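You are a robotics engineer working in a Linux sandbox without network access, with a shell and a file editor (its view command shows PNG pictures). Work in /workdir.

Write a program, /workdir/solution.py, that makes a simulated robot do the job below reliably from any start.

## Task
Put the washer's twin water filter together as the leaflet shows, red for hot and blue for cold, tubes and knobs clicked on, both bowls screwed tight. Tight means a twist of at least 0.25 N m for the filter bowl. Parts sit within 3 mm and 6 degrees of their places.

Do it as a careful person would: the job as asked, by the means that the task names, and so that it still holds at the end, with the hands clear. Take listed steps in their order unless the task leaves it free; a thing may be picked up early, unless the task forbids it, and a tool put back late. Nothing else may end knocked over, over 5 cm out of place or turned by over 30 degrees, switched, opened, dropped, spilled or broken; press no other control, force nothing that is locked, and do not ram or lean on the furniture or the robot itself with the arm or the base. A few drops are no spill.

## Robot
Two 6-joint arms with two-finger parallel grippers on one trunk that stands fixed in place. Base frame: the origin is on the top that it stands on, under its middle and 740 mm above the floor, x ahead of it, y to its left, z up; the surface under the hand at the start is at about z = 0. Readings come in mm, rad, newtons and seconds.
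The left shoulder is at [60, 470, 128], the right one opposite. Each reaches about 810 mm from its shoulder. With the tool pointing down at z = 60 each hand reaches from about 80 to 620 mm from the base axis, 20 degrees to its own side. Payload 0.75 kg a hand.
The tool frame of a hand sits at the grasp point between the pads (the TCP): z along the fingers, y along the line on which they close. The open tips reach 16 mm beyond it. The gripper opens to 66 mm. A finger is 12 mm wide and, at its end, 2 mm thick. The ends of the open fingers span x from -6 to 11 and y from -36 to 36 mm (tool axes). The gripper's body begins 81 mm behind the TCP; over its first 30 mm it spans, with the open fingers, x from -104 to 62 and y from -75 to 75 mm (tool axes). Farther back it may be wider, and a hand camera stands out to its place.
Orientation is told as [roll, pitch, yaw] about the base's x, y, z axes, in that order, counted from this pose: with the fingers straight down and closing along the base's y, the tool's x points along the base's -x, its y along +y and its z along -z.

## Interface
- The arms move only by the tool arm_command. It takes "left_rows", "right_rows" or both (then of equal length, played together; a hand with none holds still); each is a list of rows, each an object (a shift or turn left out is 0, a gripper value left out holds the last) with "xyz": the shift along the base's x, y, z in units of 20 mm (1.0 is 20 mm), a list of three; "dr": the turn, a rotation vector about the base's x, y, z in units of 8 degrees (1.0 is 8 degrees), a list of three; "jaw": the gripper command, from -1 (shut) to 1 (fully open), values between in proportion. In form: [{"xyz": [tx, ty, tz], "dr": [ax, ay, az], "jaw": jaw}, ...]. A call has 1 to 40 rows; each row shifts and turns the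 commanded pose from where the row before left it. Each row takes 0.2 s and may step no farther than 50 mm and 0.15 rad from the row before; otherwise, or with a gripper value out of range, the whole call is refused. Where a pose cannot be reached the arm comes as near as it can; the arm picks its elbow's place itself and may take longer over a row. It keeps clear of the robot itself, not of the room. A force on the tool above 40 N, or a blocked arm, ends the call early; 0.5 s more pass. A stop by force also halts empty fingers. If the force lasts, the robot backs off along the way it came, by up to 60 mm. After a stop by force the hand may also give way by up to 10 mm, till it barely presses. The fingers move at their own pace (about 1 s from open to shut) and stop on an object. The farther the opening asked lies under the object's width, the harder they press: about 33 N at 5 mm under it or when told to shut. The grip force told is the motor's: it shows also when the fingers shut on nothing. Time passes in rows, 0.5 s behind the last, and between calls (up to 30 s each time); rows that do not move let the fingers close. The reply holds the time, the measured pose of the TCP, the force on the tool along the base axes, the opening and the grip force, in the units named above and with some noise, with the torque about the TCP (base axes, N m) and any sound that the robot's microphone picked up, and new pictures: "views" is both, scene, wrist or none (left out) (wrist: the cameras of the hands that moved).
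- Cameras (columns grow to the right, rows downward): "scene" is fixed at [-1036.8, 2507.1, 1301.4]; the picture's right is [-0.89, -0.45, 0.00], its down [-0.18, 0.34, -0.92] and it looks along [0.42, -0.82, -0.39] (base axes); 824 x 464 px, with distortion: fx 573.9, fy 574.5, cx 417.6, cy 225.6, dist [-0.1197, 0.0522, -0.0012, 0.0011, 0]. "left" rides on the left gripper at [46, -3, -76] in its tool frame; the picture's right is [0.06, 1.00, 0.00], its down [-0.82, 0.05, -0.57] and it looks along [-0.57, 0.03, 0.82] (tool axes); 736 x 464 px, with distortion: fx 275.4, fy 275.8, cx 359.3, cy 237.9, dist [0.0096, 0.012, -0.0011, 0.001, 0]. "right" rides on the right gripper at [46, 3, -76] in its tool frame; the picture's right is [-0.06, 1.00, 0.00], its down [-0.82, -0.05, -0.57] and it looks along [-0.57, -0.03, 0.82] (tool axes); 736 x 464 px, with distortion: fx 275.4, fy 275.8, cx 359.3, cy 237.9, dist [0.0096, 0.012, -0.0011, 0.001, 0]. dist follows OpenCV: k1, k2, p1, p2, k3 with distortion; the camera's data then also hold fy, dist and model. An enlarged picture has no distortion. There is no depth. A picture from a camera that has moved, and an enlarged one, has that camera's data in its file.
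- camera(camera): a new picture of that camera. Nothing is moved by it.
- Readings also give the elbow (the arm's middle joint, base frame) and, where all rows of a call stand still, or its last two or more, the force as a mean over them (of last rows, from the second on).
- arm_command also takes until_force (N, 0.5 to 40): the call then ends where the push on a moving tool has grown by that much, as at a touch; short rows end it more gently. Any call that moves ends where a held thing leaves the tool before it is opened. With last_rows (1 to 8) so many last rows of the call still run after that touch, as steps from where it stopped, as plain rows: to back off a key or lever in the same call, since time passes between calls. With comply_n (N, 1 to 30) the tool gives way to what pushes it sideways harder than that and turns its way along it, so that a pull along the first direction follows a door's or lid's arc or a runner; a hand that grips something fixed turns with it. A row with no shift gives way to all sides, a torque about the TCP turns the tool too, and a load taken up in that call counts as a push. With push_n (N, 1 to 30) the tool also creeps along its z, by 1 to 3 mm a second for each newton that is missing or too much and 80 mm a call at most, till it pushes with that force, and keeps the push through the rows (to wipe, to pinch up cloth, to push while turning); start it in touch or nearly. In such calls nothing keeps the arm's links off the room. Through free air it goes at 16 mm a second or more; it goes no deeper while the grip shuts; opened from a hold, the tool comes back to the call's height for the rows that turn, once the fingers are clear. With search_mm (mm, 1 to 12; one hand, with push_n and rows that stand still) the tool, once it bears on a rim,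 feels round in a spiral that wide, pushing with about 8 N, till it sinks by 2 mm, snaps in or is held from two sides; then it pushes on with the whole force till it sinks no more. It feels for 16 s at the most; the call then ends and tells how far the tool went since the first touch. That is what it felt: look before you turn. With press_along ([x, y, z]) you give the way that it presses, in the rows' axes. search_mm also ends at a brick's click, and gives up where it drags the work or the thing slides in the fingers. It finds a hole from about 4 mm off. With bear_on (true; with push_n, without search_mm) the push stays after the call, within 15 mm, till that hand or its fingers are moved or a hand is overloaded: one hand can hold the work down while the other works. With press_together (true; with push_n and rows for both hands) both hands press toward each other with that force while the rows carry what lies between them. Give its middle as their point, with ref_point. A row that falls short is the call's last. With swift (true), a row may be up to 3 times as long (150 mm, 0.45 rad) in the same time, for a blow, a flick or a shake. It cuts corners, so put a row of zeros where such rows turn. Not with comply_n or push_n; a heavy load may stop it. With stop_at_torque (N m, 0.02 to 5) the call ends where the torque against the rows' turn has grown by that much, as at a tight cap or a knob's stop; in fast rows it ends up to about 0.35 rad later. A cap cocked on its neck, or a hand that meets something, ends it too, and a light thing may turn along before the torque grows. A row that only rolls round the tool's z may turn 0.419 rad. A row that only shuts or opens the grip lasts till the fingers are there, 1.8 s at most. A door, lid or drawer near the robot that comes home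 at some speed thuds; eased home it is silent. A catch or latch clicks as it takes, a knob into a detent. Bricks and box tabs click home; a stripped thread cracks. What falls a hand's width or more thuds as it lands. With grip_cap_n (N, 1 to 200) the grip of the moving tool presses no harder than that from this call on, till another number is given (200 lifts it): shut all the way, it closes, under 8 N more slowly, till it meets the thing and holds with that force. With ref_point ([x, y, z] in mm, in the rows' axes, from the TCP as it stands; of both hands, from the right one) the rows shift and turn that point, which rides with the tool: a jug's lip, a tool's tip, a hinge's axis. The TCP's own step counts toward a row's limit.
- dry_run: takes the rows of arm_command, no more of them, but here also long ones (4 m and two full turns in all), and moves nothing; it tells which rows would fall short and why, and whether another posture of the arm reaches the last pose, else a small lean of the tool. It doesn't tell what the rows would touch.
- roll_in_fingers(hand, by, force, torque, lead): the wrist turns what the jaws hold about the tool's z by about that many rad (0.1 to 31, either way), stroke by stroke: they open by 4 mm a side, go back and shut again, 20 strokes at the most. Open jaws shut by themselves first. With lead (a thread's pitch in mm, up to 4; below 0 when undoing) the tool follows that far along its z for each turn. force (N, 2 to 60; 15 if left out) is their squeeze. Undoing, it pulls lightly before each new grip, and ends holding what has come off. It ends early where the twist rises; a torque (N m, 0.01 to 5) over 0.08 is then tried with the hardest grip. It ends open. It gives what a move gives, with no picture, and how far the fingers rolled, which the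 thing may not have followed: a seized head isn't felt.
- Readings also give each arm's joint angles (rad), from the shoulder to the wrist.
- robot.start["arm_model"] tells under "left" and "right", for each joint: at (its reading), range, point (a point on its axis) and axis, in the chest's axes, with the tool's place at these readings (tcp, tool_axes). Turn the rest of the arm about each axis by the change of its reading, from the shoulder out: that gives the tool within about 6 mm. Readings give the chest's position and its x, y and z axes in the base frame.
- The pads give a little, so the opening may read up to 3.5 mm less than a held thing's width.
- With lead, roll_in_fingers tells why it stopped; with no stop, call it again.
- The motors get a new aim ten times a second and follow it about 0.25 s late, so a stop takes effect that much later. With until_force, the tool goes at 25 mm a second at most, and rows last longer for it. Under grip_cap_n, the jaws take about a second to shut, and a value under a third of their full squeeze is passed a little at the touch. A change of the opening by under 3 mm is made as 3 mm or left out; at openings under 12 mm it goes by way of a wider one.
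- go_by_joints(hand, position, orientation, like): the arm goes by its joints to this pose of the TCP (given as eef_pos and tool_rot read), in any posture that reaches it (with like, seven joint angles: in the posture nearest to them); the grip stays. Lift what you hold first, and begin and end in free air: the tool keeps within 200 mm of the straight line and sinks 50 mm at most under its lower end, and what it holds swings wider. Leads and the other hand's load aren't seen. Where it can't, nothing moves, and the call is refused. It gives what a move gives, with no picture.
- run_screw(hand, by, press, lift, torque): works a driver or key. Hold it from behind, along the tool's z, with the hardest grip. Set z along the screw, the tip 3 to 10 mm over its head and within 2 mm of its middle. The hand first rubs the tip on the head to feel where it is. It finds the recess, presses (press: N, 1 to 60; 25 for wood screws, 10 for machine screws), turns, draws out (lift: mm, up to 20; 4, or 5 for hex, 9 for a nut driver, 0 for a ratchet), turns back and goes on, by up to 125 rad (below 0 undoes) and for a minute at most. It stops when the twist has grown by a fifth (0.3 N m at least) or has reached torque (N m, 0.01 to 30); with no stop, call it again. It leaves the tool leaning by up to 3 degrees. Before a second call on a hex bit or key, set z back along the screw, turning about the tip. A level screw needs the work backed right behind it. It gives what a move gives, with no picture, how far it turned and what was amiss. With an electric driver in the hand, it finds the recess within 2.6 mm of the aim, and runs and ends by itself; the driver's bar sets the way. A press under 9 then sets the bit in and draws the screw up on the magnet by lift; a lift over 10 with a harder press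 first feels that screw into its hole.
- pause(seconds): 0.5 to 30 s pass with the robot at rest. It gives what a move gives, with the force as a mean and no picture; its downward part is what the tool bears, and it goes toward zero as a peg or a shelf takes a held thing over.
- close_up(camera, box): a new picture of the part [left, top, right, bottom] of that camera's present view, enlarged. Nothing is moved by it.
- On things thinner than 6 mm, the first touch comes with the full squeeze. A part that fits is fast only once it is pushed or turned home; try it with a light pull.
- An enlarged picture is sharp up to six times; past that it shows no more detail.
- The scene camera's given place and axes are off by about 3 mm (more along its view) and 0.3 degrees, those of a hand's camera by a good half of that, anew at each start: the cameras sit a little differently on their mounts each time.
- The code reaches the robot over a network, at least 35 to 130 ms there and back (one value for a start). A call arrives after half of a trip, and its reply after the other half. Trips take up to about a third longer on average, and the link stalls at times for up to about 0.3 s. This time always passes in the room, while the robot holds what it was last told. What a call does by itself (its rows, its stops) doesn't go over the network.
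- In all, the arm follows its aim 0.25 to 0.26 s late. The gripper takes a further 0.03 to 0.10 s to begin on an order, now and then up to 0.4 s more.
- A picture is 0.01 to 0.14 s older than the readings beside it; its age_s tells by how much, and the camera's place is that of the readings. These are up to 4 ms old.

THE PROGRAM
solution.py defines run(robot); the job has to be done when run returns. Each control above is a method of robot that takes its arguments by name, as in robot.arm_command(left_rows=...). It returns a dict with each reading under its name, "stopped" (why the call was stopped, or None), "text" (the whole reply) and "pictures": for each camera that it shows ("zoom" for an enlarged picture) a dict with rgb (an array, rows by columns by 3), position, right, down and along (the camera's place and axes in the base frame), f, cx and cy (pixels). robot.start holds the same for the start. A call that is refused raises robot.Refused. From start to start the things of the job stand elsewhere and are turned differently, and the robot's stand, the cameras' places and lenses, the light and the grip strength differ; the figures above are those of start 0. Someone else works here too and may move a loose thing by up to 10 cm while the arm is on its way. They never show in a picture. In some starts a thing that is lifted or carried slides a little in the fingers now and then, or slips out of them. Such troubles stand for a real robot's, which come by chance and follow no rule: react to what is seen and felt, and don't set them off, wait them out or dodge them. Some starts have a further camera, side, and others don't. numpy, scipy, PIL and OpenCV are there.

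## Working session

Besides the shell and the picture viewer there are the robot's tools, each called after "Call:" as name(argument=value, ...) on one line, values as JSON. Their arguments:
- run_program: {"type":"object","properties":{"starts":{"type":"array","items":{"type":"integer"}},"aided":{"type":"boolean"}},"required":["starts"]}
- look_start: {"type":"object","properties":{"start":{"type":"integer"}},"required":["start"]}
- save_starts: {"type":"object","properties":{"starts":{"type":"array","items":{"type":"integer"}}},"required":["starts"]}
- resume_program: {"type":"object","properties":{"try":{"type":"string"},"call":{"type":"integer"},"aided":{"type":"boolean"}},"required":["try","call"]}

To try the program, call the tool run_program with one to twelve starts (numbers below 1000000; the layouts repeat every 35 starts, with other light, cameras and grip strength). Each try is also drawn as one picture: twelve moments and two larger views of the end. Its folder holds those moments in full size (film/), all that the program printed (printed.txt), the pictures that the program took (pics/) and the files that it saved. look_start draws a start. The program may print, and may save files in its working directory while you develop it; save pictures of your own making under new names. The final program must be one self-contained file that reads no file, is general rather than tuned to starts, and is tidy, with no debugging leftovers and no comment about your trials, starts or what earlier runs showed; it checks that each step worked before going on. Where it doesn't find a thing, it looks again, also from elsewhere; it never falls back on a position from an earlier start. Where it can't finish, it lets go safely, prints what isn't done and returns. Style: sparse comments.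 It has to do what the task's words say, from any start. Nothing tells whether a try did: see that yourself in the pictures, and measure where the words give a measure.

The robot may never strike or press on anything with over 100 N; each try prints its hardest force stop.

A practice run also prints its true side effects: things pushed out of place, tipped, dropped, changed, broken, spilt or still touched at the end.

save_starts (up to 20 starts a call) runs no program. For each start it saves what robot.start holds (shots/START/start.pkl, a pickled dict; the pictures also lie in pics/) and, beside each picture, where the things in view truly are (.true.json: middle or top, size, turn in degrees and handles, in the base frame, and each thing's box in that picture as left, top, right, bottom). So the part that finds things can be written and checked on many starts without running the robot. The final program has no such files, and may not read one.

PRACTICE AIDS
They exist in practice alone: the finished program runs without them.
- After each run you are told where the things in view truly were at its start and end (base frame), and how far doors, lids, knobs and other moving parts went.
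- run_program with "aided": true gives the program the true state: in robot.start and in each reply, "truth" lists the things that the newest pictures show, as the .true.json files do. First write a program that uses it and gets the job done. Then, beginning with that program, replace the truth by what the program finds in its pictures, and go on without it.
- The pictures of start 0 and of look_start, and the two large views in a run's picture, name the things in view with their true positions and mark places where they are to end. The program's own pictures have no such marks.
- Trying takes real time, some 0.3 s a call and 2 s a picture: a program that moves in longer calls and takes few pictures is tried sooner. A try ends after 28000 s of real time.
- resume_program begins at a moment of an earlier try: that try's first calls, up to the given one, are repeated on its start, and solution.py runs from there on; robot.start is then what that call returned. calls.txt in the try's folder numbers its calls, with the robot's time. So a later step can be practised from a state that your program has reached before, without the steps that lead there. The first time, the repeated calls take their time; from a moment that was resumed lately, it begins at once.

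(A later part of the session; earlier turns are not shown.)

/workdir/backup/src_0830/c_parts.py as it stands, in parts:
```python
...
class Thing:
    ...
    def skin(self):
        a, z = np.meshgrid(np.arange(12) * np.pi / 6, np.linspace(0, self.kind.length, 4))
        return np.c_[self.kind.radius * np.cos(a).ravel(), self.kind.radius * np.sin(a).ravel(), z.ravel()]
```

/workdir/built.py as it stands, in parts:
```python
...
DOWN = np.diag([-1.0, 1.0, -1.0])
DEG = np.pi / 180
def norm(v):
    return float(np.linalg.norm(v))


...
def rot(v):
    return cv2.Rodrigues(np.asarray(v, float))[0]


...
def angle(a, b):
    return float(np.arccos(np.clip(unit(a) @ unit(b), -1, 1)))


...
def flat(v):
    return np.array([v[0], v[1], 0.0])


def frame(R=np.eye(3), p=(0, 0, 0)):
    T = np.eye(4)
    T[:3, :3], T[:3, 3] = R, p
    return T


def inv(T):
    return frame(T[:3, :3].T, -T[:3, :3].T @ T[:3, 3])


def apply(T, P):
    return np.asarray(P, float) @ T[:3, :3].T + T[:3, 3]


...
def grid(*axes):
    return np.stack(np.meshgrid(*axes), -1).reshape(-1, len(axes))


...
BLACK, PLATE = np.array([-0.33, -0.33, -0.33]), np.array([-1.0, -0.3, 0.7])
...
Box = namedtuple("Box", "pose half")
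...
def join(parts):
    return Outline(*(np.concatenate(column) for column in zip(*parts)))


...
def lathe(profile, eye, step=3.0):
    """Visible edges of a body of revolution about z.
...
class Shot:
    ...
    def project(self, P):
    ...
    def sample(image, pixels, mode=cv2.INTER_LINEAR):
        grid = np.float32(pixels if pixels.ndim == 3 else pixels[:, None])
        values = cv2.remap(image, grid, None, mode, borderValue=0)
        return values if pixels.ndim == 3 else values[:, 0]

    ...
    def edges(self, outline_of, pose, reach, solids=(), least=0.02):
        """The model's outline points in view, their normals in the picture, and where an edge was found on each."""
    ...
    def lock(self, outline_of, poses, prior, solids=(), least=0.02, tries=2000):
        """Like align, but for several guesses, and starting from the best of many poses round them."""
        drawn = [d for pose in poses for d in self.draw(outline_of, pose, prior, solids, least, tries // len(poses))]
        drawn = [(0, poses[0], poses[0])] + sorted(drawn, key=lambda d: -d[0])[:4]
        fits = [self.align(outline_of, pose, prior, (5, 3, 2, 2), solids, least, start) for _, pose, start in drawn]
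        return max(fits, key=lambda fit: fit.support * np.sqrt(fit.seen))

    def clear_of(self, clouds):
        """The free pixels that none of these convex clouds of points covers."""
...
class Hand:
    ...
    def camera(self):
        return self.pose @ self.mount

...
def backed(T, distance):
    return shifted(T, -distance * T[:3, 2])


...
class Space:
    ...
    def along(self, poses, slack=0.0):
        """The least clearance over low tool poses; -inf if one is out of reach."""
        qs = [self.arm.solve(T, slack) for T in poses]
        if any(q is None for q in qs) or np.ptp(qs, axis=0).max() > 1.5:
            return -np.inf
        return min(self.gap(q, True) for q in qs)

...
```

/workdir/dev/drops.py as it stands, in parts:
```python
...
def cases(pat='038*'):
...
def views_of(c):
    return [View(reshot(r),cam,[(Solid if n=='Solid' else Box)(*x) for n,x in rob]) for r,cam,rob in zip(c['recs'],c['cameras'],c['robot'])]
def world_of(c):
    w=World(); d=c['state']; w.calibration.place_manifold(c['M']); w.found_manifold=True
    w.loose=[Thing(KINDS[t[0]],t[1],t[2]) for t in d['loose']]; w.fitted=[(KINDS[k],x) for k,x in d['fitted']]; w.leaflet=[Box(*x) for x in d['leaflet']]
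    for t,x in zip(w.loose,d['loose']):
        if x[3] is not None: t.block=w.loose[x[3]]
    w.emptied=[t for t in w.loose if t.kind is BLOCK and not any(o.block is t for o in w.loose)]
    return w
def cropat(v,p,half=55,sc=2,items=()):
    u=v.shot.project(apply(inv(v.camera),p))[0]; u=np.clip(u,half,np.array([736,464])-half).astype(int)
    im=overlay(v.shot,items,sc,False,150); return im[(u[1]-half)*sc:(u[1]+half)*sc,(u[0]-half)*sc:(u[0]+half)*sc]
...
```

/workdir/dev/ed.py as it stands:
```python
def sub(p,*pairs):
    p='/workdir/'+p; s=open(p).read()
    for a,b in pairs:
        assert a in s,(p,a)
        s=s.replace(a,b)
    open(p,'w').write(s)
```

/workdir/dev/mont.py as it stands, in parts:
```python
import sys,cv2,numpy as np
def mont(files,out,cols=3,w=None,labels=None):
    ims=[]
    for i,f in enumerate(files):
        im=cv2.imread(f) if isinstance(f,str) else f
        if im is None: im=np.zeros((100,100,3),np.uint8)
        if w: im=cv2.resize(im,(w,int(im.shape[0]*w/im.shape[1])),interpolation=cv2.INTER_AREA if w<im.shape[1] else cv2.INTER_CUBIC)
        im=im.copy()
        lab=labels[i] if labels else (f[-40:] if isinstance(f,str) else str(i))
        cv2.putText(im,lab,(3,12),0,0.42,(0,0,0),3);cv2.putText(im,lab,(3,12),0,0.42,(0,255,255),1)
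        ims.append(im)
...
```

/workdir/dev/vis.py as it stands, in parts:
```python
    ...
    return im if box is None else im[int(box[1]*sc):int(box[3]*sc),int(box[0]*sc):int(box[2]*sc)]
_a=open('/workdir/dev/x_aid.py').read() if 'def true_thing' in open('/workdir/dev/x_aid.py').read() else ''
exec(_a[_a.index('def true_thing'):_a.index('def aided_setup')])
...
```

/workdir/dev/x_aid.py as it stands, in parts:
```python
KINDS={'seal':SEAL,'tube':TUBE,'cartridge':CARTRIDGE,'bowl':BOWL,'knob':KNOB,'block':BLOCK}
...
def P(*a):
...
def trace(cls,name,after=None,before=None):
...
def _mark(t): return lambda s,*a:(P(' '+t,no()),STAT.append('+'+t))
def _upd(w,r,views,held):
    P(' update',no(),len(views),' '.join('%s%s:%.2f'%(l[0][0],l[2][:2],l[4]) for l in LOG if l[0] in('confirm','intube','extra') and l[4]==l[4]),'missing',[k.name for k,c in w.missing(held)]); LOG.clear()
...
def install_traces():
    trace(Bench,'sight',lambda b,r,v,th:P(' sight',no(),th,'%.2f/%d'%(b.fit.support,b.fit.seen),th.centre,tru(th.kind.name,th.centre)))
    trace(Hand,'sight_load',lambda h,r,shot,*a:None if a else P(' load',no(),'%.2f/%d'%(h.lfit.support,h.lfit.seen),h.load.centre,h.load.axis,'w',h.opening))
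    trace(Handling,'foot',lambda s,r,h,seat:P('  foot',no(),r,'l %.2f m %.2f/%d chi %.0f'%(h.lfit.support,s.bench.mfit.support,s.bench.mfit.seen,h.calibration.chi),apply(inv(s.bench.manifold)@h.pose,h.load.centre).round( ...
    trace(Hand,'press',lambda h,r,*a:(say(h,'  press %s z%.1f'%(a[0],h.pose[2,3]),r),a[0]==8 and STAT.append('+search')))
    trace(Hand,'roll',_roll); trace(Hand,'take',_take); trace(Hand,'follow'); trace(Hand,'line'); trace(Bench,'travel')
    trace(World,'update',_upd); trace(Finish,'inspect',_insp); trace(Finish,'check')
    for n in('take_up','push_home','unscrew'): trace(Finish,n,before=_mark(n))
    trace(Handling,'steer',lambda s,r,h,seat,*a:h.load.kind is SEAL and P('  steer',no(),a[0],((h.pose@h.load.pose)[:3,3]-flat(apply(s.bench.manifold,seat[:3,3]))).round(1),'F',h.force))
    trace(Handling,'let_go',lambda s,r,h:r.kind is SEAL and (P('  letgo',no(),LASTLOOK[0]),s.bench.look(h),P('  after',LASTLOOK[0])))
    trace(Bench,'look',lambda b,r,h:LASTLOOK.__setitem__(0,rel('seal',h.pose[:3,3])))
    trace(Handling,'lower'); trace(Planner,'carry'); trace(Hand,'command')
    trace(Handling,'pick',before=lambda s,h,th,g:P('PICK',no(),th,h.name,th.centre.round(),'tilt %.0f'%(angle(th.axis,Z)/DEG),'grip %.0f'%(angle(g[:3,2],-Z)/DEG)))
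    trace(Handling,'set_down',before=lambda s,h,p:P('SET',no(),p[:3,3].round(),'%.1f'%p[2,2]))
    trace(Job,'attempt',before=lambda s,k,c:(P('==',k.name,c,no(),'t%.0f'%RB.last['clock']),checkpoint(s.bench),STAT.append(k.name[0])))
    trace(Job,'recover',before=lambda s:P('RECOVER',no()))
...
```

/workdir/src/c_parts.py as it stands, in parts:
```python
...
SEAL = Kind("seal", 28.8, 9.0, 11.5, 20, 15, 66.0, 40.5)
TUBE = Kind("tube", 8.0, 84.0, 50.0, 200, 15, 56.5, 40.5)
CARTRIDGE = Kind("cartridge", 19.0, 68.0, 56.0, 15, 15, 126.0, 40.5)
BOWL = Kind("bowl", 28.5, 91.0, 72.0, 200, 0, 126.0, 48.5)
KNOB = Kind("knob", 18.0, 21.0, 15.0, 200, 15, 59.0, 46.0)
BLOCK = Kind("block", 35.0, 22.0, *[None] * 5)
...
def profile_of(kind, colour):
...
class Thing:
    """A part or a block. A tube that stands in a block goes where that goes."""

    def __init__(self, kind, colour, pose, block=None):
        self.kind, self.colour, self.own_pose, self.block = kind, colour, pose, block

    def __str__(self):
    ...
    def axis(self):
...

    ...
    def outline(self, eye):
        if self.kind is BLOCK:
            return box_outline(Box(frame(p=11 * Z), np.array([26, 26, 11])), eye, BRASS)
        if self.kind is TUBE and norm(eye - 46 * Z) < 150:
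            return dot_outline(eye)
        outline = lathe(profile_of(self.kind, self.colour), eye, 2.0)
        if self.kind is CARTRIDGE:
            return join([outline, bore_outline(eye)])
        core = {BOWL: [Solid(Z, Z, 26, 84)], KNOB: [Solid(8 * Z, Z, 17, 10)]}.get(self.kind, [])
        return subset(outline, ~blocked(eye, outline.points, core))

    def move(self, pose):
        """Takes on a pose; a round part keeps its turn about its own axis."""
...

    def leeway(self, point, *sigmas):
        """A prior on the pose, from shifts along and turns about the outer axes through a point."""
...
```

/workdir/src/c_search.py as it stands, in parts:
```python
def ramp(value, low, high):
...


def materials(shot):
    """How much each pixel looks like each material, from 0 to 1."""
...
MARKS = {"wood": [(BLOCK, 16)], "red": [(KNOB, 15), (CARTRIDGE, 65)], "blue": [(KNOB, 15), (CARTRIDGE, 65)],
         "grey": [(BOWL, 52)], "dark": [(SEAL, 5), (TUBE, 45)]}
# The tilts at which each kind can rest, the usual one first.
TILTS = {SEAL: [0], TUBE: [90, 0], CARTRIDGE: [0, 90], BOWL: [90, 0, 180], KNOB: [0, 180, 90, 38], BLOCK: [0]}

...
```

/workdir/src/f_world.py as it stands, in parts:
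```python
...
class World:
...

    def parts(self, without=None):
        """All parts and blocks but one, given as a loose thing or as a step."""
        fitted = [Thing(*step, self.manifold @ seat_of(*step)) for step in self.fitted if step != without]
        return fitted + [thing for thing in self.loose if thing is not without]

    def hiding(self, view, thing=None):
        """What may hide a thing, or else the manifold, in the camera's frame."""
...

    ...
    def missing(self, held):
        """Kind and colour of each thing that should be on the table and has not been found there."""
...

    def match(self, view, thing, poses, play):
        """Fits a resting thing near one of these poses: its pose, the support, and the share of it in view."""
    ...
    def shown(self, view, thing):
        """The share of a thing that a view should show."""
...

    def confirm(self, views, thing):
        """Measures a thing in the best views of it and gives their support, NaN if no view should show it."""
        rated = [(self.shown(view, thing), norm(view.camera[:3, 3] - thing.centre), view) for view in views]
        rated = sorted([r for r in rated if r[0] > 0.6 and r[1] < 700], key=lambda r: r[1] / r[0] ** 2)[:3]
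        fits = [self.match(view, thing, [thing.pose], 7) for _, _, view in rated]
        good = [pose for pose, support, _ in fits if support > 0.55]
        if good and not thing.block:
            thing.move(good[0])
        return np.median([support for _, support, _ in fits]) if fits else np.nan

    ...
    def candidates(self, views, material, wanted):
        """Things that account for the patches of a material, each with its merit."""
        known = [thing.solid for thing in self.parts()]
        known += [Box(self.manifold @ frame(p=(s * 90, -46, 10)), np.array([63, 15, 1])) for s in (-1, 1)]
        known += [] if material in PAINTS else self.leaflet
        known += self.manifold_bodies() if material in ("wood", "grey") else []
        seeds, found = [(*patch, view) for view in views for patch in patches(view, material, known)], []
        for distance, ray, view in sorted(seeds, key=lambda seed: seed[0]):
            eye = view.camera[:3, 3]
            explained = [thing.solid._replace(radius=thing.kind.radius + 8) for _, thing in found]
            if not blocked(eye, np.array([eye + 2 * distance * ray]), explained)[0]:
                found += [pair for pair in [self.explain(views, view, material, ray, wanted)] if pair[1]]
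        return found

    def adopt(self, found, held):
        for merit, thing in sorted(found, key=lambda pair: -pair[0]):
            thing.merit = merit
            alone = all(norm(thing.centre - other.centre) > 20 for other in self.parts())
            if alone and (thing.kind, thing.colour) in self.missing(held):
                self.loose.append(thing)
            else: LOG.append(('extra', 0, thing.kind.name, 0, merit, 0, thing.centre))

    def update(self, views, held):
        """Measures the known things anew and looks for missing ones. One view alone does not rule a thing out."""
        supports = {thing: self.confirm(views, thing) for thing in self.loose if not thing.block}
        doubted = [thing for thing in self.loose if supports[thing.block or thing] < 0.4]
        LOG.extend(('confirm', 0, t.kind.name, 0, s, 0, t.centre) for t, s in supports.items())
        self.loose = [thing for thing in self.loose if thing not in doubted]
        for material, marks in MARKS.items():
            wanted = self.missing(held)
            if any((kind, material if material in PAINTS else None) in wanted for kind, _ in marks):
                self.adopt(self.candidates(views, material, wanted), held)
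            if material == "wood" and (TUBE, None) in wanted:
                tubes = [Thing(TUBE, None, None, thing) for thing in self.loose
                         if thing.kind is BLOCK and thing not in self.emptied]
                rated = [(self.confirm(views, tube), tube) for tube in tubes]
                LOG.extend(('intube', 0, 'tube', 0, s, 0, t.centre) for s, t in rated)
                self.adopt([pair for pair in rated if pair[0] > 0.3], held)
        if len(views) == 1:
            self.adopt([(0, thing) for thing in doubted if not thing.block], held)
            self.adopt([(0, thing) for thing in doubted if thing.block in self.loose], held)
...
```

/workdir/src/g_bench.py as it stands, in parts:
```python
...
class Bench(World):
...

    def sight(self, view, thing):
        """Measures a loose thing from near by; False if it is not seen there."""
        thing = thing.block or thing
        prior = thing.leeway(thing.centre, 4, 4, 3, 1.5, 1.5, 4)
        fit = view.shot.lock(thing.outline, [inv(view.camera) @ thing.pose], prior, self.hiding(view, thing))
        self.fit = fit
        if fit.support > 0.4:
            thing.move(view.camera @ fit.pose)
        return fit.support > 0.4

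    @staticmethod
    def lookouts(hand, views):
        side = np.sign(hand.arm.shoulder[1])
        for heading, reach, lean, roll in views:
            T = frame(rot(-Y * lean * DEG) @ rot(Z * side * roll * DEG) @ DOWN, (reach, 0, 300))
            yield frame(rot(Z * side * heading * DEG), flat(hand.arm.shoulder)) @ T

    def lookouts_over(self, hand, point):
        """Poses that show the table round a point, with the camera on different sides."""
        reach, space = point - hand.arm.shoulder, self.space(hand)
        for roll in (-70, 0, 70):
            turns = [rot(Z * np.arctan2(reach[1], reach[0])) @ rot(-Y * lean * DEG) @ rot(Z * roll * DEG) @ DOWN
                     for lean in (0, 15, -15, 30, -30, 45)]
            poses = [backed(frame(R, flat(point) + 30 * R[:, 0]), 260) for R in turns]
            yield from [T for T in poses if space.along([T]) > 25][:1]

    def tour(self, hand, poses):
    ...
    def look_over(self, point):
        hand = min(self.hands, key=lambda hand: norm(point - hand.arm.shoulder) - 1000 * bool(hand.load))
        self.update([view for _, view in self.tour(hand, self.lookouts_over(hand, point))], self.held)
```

```bash
cd /workdir; python3 - <<'E'
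import sys; sys.path.insert(0,'dev')
from ed import sub
open('src/c_sweep.py','w').write('''

# Circles round a part's axis on which its material shows, or does not: radius, height, weight.
SIGNS = {SEAL: [(26.6, 4.5, 1), (17, 4.5, -0.3), (36, 4.5, -0.3)],
         TUBE: [(3, z, 0.25) for z in (26, 40, 55, 69)] + [(3, 12, -0.2), (3, 83, -0.2), (14, 35, -0.2), (14, 60, -0.2)],
         CARTRIDGE: [(15, 3.5, 0.5), (15, 64.5, 0.5), (10, 34, -0.3), (28, 3.5, -0.2), (28, 64.5, -0.2)],
         BOWL: [(20, 28, 0.3), (20, 55, 0.3), (18, 82, 0.4), (27, 6, -0.2), (15, 110, -0.2), (42, 55, -0.3)],
         KNOB: [(14, 14, 1), (27, 14, -0.5)]}


def likeness(shot, kind, colour):
    """How much each pixel looks like a part, whatever lies behind it. A tube is known by its dots."""
    seen = materials(shot)
    r, g, b = cv2.split(shot.image + 0.04)
    light, neutral = (r + g + b) / 3, ramp(b / r, 0.55, 0.7) * ramp(b / r, 1.7, 1.4)
    if kind is SEAL:
        around = cv2.morphologyEx(light, cv2.MORPH_CLOSE, np.ones((21, 21), np.uint8))
        return neutral * seen["rubber"] * ramp(light / around, 0.92, 0.66)
    if kind is TUBE:
        smooth = np.log(cv2.GaussianBlur(light, (0, 0), 0.7))
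        xx, yy, xy = (cv2.Sobel(smooth, -1, *order) / 4 for order in ((2, 0), (0, 2), (1, 1)))
        pits = ramp((xx + yy) / 2 - np.hypot((xx - yy) / 2, xy), 0.004, 0.03)
        return ramp(cv2.GaussianBlur(pits * neutral * ramp(cv2.blur(light, (7, 7)), 0.3, 0.45), (0, 0), 2.5), 0.01, 0.13)
    return seen["grey"] * ramp(light, 0.6, 0.8) if kind is BOWL else seen[colour]


def evidence_in(views, kind, colour, known):
    """A function that gives, for rows of points, the mean likeness to a part in the views that show them."""
    maps = []
    for view in views:
        clear = view.shot.clear_of([apply(inv(view.camera), skin(body)) for body in known + view.robot])
        maps.append(cv2.GaussianBlur(np.float32(np.dstack([likeness(view.shot, kind, colour) * clear, clear])), (0, 0), 1))

    def evidence(points):
        total = sum(view.shot.sample(image, view.shot.project(apply(inv(view.camera), points)).reshape(len(points), -1, 2))
                    for view, image in zip(views, maps))
        return total[..., 0] / np.maximum(total[..., 1], 2.5)

    return evidence


def sweep(evidence, kind, point):
    """Likely poses of a fallen part round a point, with their scores: drawn at random, then bred from the best."""
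    rng, a = np.random.default_rng(0), np.arange(12) * np.pi / 6
    model = np.vstack([np.c_[r * np.cos(a + z), r * np.sin(a + z), 0 * a + z - kind.length / 2] for r, z, _ in SIGNS[kind]])
    weights = np.repeat([weight / 12 for _, _, weight in SIGNS[kind]], 12)
    cells = grid(*[np.arange(-240.0, 241, 4)] * 2, np.arange(4, 120, 4)) + flat(point)
    chance = np.float64(evidence(cells.reshape(-1, 121, 3))).ravel() ** 3 + 1e-9
    turns = Rotation.random(20000, rng).as_matrix()
    centres = rng.choice(cells, 20000, p=chance / chance.sum())
    centres -= np.einsum("nij,nj->ni", turns, rng.choice(model[weights > 0], 20000))
    for play, keep in ((6, 100), (4, 50), (2.5, 30), (1.5, 20), (1, 20), (0, 8)):
        axes = turns[:, :, 2]
        lowest = centres[:, 2] - np.hypot(*axes.T[:2]) * kind.radius - np.abs(axes[:, 2]) * kind.length / 2
        scores = evidence(model @ turns.transpose(0, 2, 1) + centres[:, None]) @ weights + np.minimum(lowest + 5, 0) / 20
        order, best = np.argsort(-scores), []
        while len(best) < keep and len(order):
            best.append(order[0])
            apart = np.linalg.norm(centres[order] - centres[order[0]], axis=1) > 20
            order = order[apart | (axes[order] @ axes[order[0]] < 0.8)]
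        found = [(scores[k], frame(turns[k], centres[k] - axes[k] * kind.length / 2)) for k in best]
        moves = rng.standard_normal((150 * len(best), 6)) * play
        moves[::150] = 0
        centres = np.repeat(centres[best], 150, 0) + moves[:, :3]
        turns = Rotation.from_rotvec(moves[:, 3:] / 30).as_matrix() @ np.repeat(turns[best], 150, 0)
    return found


def flipped(pose, height):
    """The pose turned upside down about a point on its axis."""
    return pose @ frame(rot(X * np.pi), 2 * height * Z)


def plain_end(view, pose):
    """How well the edges of a tube's plain end show in that pose, be it lighter or darker than its ground."""
    def wall(sign):
        return lambda eye: lathe([(0, 0, sign * BLACK), (8, 0, sign * BLACK), (8, 12, None), (8, 13, None)], eye, 2)

    found = [view.shot.edges(wall(sign), inv(view.camera) @ pose, 2.5, least=0.015) for sign in (1, -1)]
    return np.maximum(found[0][3], found[1][3]).mean() if found[0] else 0
''')
sub('src/f_world.py',
('''    def adopt(self, found, held):''','''    def hunt(self, views, kind, colour, point):
        """Things that a fallen part may be, in any pose round a point, each with its merit."""
        known = [thing.solid for thing in self.parts()] + self.leaflet + (self.labels() if colour else [])
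        found = []
        for score, pose in sweep(evidence_in(views, kind, colour, known), kind, point):
            if kind is TUBE:
                pose = max(pose, flipped(pose, 47.5), key=lambda T: sum(plain_end(view, T) for view in views))
            thing = Thing(kind, colour, pose, fallen=True)
            if kind is not TUBE and score > 0.25:
                for view in self.best_views(views, thing)[::-1]:
                    self.sight(view, thing)
                score = self.confirm(views, thing) + score / 5 - 0.2
            if kind in (SEAL, CARTRIDGE) and thing.axis[2] < 0:
                thing.pose = flipped(thing.pose, kind.length / 2)
            found += [(score, thing)] if score > 0.55 else []
        return sorted(found, key=lambda pair: -pair[0])[:1]

    def adopt(self, found, held):'''),
('''    def confirm(self, views, thing):
        """Measures a thing in the best views of it and gives their support, NaN if no view should show it."""
        rated = [(self.shown(view, thing), norm(view.camera[:3, 3] - thing.centre), view) for view in views]
        rated = sorted([r for r in rated if r[0] > 0.6 and r[1] < 700], key=lambda r: r[1] / r[0] ** 2)[:3]
        fits = [self.match(view, thing, [thing.pose], 7) for _, _, view in rated]
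''','''    def best_views(self, views, thing):
        rated = [(self.shown(view, thing), norm(view.camera[:3, 3] - thing.centre), view) for view in views]
        rated = sorted([r for r in rated if r[0] > 0.6 and r[1] < 700], key=lambda r: r[1] / r[0] ** 2)
        return [view for _, _, view in rated[:3]]

    def sight(self, view, thing):
        """Measures a loose thing from near by; False if it is not seen there."""
        thing = thing.block or thing
        tilt, tries = (5, 8000) if thing.fallen else (1.5, 2000)
        prior, solids = thing.leeway(thing.centre, 4, 4, 3, tilt, tilt, 4), self.hiding(view, thing)
        fit = view.shot.lock(thing.outline, [inv(view.camera) @ thing.pose], prior, solids, tries=tries)
        self.fit = fit
        if fit.support > 0.4:
            thing.move(view.camera @ fit.pose)
        return fit.support > 0.4

    def confirm(self, views, thing):
        """Measures a thing in the best views of it and gives their support, NaN if no view should show it."""
        fits = [self.match(view, thing, [thing.pose], 7) for view in self.best_views(views, thing)]
'''),
('''        known = [thing.solid for thing in self.parts()]
        known += [Box(self.manifold @ frame(p=(s * 90, -46, 10)), np.array([63, 15, 1])) for s in (-1, 1)]
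''','''        known = [thing.solid for thing in self.parts()] + self.labels()
'''),
('''    def parts(self, without=None):''','''    def labels(self):
        return [Box(self.manifold @ frame(p=(s * 90, -46, 10)), np.array([63, 15, 1])) for s in (-1, 1)]

    def parts(self, without=None):'''),
('''    def update(self, views, held):
        """Measures the known things anew and looks for missing ones. One view alone does not rule a thing out."""''',
'''    def update(self, views, held, point=None):
        """Measures the known things anew and looks for missing ones, round a point also for fallen ones.

        One view alone does not rule a thing out.
        """'''),
('''        for material, marks in MARKS.items():
            wanted = self.missing(held)
''','''        for material, marks in MARKS.items():
            if material == "red" and point is not None:
                for kind, colour in [part for part in self.missing(held) if part[0] is not BLOCK]:
                    self.adopt(self.hunt(views, kind, colour, point), held)
            wanted = self.missing(held)
'''))
s=open('src/g_bench.py').read(); a=s.index('    def sight(self, view, thing):'); b=s.index('    @staticmethod\n    def lookouts'); open('src/g_bench.py','w').write(s[:a]+s[b:])
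sub('src/g_bench.py',
('''        """Poses that show the table round a point, with the camera on different sides."""
        reach, space = point - hand.arm.shoulder, self.space(hand)
        for roll in (-70, 0, 70):
            turns = [rot(Z * np.arctan2(reach[1], reach[0])) @ rot(-Y * lean * DEG) @ rot(Z * roll * DEG) @ DOWN
                     for lean in (0, 15, -15, 30, -30, 45)]
            poses = [backed(frame(R, flat(point) + 30 * R[:, 0]), 260) for R in turns]
            yield from [T for T in poses if space.along([T]) > 25][:1]
''','''        """Poses that show the table round a point from different sides."""
        reach, space = point - hand.arm.shoulder, self.space(hand)
        for side, lean, roll in ((30, 0, -70), (0, 0, -70), (0, 25, 0), (0, 0, 70), (-30, 0, 70)):
            turns = [rot(Z * np.arctan2(reach[1], reach[0])) @ rot([side * DEG, -(lean + more) * DEG, 0])
                     @ rot(Z * roll * DEG) @ DOWN for more in (0, 15, -15, 30, -30, 45)]
            poses = [backed(frame(R, flat(point) + 30 * R[:, 0]), 230) for R in turns]
            yield from [T for T in poses if space.along([T]) > 25][:1]
'''),
('''self.lookouts_over(hand, point))], self.held)''','''self.lookouts_over(hand, point))], self.held, point)'''))
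sub('src/c_parts.py',
('''    def __init__(self, kind, colour, pose, block=None):
        self.kind, self.colour, self.own_pose, self.block = kind, colour, pose, block
''','''    def __init__(self, kind, colour, pose, block=None, fallen=False):
        self.kind, self.colour, self.own_pose, self.block, self.fallen = kind, colour, pose, block, fallen
'''),
('''norm(eye - 46 * Z) < 150:''','''norm(eye - 46 * Z) < (220 if self.fallen else 150):'''))
sub('src/c_search.py',('''"dark": [(SEAL, 5), (TUBE, 45)]}''','''"dark": [(SEAL, 5)]}'''),('''TILTS = {SEAL: [0], TUBE: [90, 0], CARTRIDGE''','''TILTS = {SEAL: [0], CARTRIDGE'''))
sub('dev/x_aid.py',("trace(Bench,'sight',lambda b,r,v,th:P(","trace(Bench,'sight',lambda b,r,v,th:th in b.loose and P("),("def _upd(w,r,views,held):","def _upd(w,r,views,held,*a):"))
E
cat > dev/t25.py <<'E'
from drops import *
import time
ims=[];ls=[]
for c in cases(sys.argv[1]):
    if c['kind'] not in sys.argv[3:]: continue
    w=world_of(c); V=views_of(c); kind=KINDS[c['kind']]; tc=np.array(c['true']['centre'],float); t0=time.time()
    F=w.hunt(V,kind,c['colour'],c['focus'])
    print(c['name'],c['kind'][:2],'z%d/%d d%d'%(tc[2],c['true']['tilt'],norm((tc-c['focus'])[:2])),' '.join('%.2f: %s/%d'%(s,(t.centre-tc).round(),angle(t.axis,Z)/DEG) for s,t in F),'%.0fs'%(time.time()-t0),flush=True)
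    th=F[0][1] if F else None; v=(w.best_views(V,th) or V)[0] if F else V[1]
    ims.append(cropat(v,tc,50,2,[(lambda eye:lathe(profile_of(kind,c['colour']),eye,2),inv(v.camera)@th.pose)] if F else [])); ls.append(c['name'])
mont(ims,sys.argv[2],9,labels=ls)
E
cd dev; (python3 t25.py '038*' /tmp/m1.png seal tube > /tmp/o1.txt 2>&1 &  python3 t25.py '038*' /tmp/m2.png cartridge bowl knob > /tmp/o2.txt 2>&1; wait); cat /tmp/o1.txt /tmp/o2.txt | paste - - | column -t -s$'\t'
```

```text
bash: column: command not found
```

```bash
cat /tmp/o1.txt /tmp/o2.txt | sed 's/  */ /g' | paste -d'|' - - ; cd /workdir; python3 dev/mont.py /tmp/m.png 1 0 /tmp/m1.png /tmp/m2.png
```

```text
1:52 se z5/0 d4 0.94: [ 7. -0. 2.]/2 10s|1:70 se z55/37 d2 0.70: [ 7. -0. 4.]/38 8s
1:107 tu z8/90 d151 0.58: [ 3. -6. 14.]/74 2s|1:139 tu z14/100 d65 0.77: [12. -4. 1.]/93 2s
14:56 se z24/45 d6 0.65: [-8. 0. 3.]/44 10s|14:77 se z10/11 d9 0.83: [-9. 1. 3.]/12 9s
14:99 se z24/45 d145 0.76: [ -79. -130. -10.]/17 9s|14:119 tu z18/90 d47 0.69: [-13. 1. 6.]/94 2s
14:137 tu z8/90 d150 2s|20:55 se z15/0 d5 0.55: [-3. -3. 2.]/1 9s
20:75 se z33/42 d10 0.75: [-2. -3. 0.]/41 9s|20:95 tu z15/101 d53 0.76: [ 3. -7. -5.]/94 2s
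20:114 tu z8/90 d152 0.56: [-2. -5. 3.]/75 2s|3:52 se z15/0 d15 9s
3:72 se z39/90 d25 8s|3:89 tu z52/0 d10 2s
3:108 tu z14/99 d70 0.76: [-8. 1. 6.]/97 2s|37:53 se z15/0 d16 0.72: [ 6. -0. 2.]/3 9s
37:74 se z24/21 d11 9s|37:93 tu z8/90 d19 0.71: [7. 3. 7.]/96 2s
37:129 tu z18/91 d53 0.73: [ 2. -2. 8.]/85 2s|4:68 se z15/0 d37 0.62: [ 3. -3. 1.]/2 9s
4:85 tu z15/102 d65 2s|4:104 tu z16/103 d67 0.57: [-0. 7. 12.]/117 2s
5:52 se z36/54 d13 0.76: [ 3. 3. -0.]/53 9s|5:74 se z32/40 d8 0.78: [ 4. 4. -1.]/60 9s
5:94 tu z8/90 d50 0.80: [10. 2. 1.]/84 2s|5:110 tu z15/80 d69 0.72: [ 6. 7. 11.]/81 2s
5:127 tu z17/105 d60 0.66: [ 2. 11. 4.]/101 2s|6:57 se z15/0 d22 0.67: [ 1. -3. 2.]/4 9s
6:76 se z5/0 d13 0.89: [ 2. -3. -0.]/3 9s|6:96 se z5/0 d6 0.94: [ 1. -3. -1.]/1 9s
6:115 se z5/0 d199 0.87: [ 1. -2. 0.]/1 4s|6:133 tu z8/90 d53 0.74: [-2. 2. -3.]/88 2s
6:152 tu z52/0 d1 2s|1:158 ca z19/90 d165 0.64: [ 2. 3. -3.]/87 4s
1:176 ca z44/0 d3 0.66: [ 5. -1. -2.]/0 9s|1:193 bo z28/90 d317 0.77: [18. 1. -5.]/89 7s
1:210 bo z28/90 d185 0.92: [ 5. -8. -5.]/88 7s|1:230 kn z11/0 d7 1.00: [-1. 2. -5.]/28 8s
14:154 ca z74/0 d10 0.71: [-6. 7. -2.]/10 9s|14:189 bo z40/108 d39 0.64: [-8. -2. 2.]/109 10s
14:207 bo z40/108 d178 1s|14:225 kn z28/84 d67 0.96: [-6. -1. -4.]/81 8s
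14:243 kn z11/180 d155 6s|20:147 ca z19/90 d65 0.60: [-2. -1. -5.]/82 9s
20:167 ca z29/90 d65 0.61: [-4. -5. -3.]/80 8s|20:199 bo z28/90 d201 3s
20:236 kn z11/0 d120 0.78: [-5. -2. 2.]/9 5s|3:125 ca z19/90 d177 0.65: [-6. -4. -2.]/88 5s
3:142 ca z19/90 d75 0.66: [-7. -1. -6.]/87 8s|3:160 bo z28/90 d17 0.82: [-7. -2. -7.]/86 9s
3:178 bo z28/90 d209 0.83: [-41. 145. -5.]/90 9s|3:195 kn z11/0 d11 1.00: [-8. -1. -1.]/38 8s
3:214 kn z18/84 d78 0.83: [-7. -2. -4.]/81 8s|37:147 ca z19/90 d56 0.60: [ 6. 2. -2.]/86 8s
37:166 ca z57/46 d45 0.67: [ 6. -0. 1.]/42 9s|37:183 bo z28/90 d132 0.76: [11. -0. -7.]/86 7s
37:203 bo z89/90 d30 10s|37:222 kn z21/180 d60 8s
37:240 kn z11/0 d9 1.00: [ 9. -2. -5.]/23 8s|4:120 ca z18/90 d86 0.68: [ 4. -3. -1.]/83 8s
4:137 ca z37/75 d50 0.66: [ 4. -7. -15.]/80 8s|4:155 bo z28/90 d56 0.81: [ 7. -7. -1.]/83 9s
4:175 bo z28/90 d47 0.63: [ 4. -1. -8.]/89 9s|4:195 kn z11/180 d157 0.71: [ 6. -2. 5.]/123 3s
4:213 kn z11/180 d152 0.91: [ 0. -4. -5.]/9 5s|5:146 ca z18/90 d205 0.62: [10. 5. 2.]/88 3s
5:182 bo z28/90 d253 9s|5:200 bo z28/90 d242 6s
5:218 kn z11/0 d5 1.00: [ 1. 5. -6.]/9 7s|5:236 kn z11/180 d137 0.82: [11. 4. 6.]/75 5s
6:169 ca z19/90 d83 8s|6:187 ca z19/90 d85 0.67: [-0. -4. -4.]/86 8s
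6:205 bo z28/90 d203 0.84: [-92. -24. -2.]/84 8s|6:223 kn z11/180 d61 0.99: [-2. -0. -1.]/34 7s
6:243 kn z18/84 d62 0.87: [ 2. -1. -4.]/81 7s|
```

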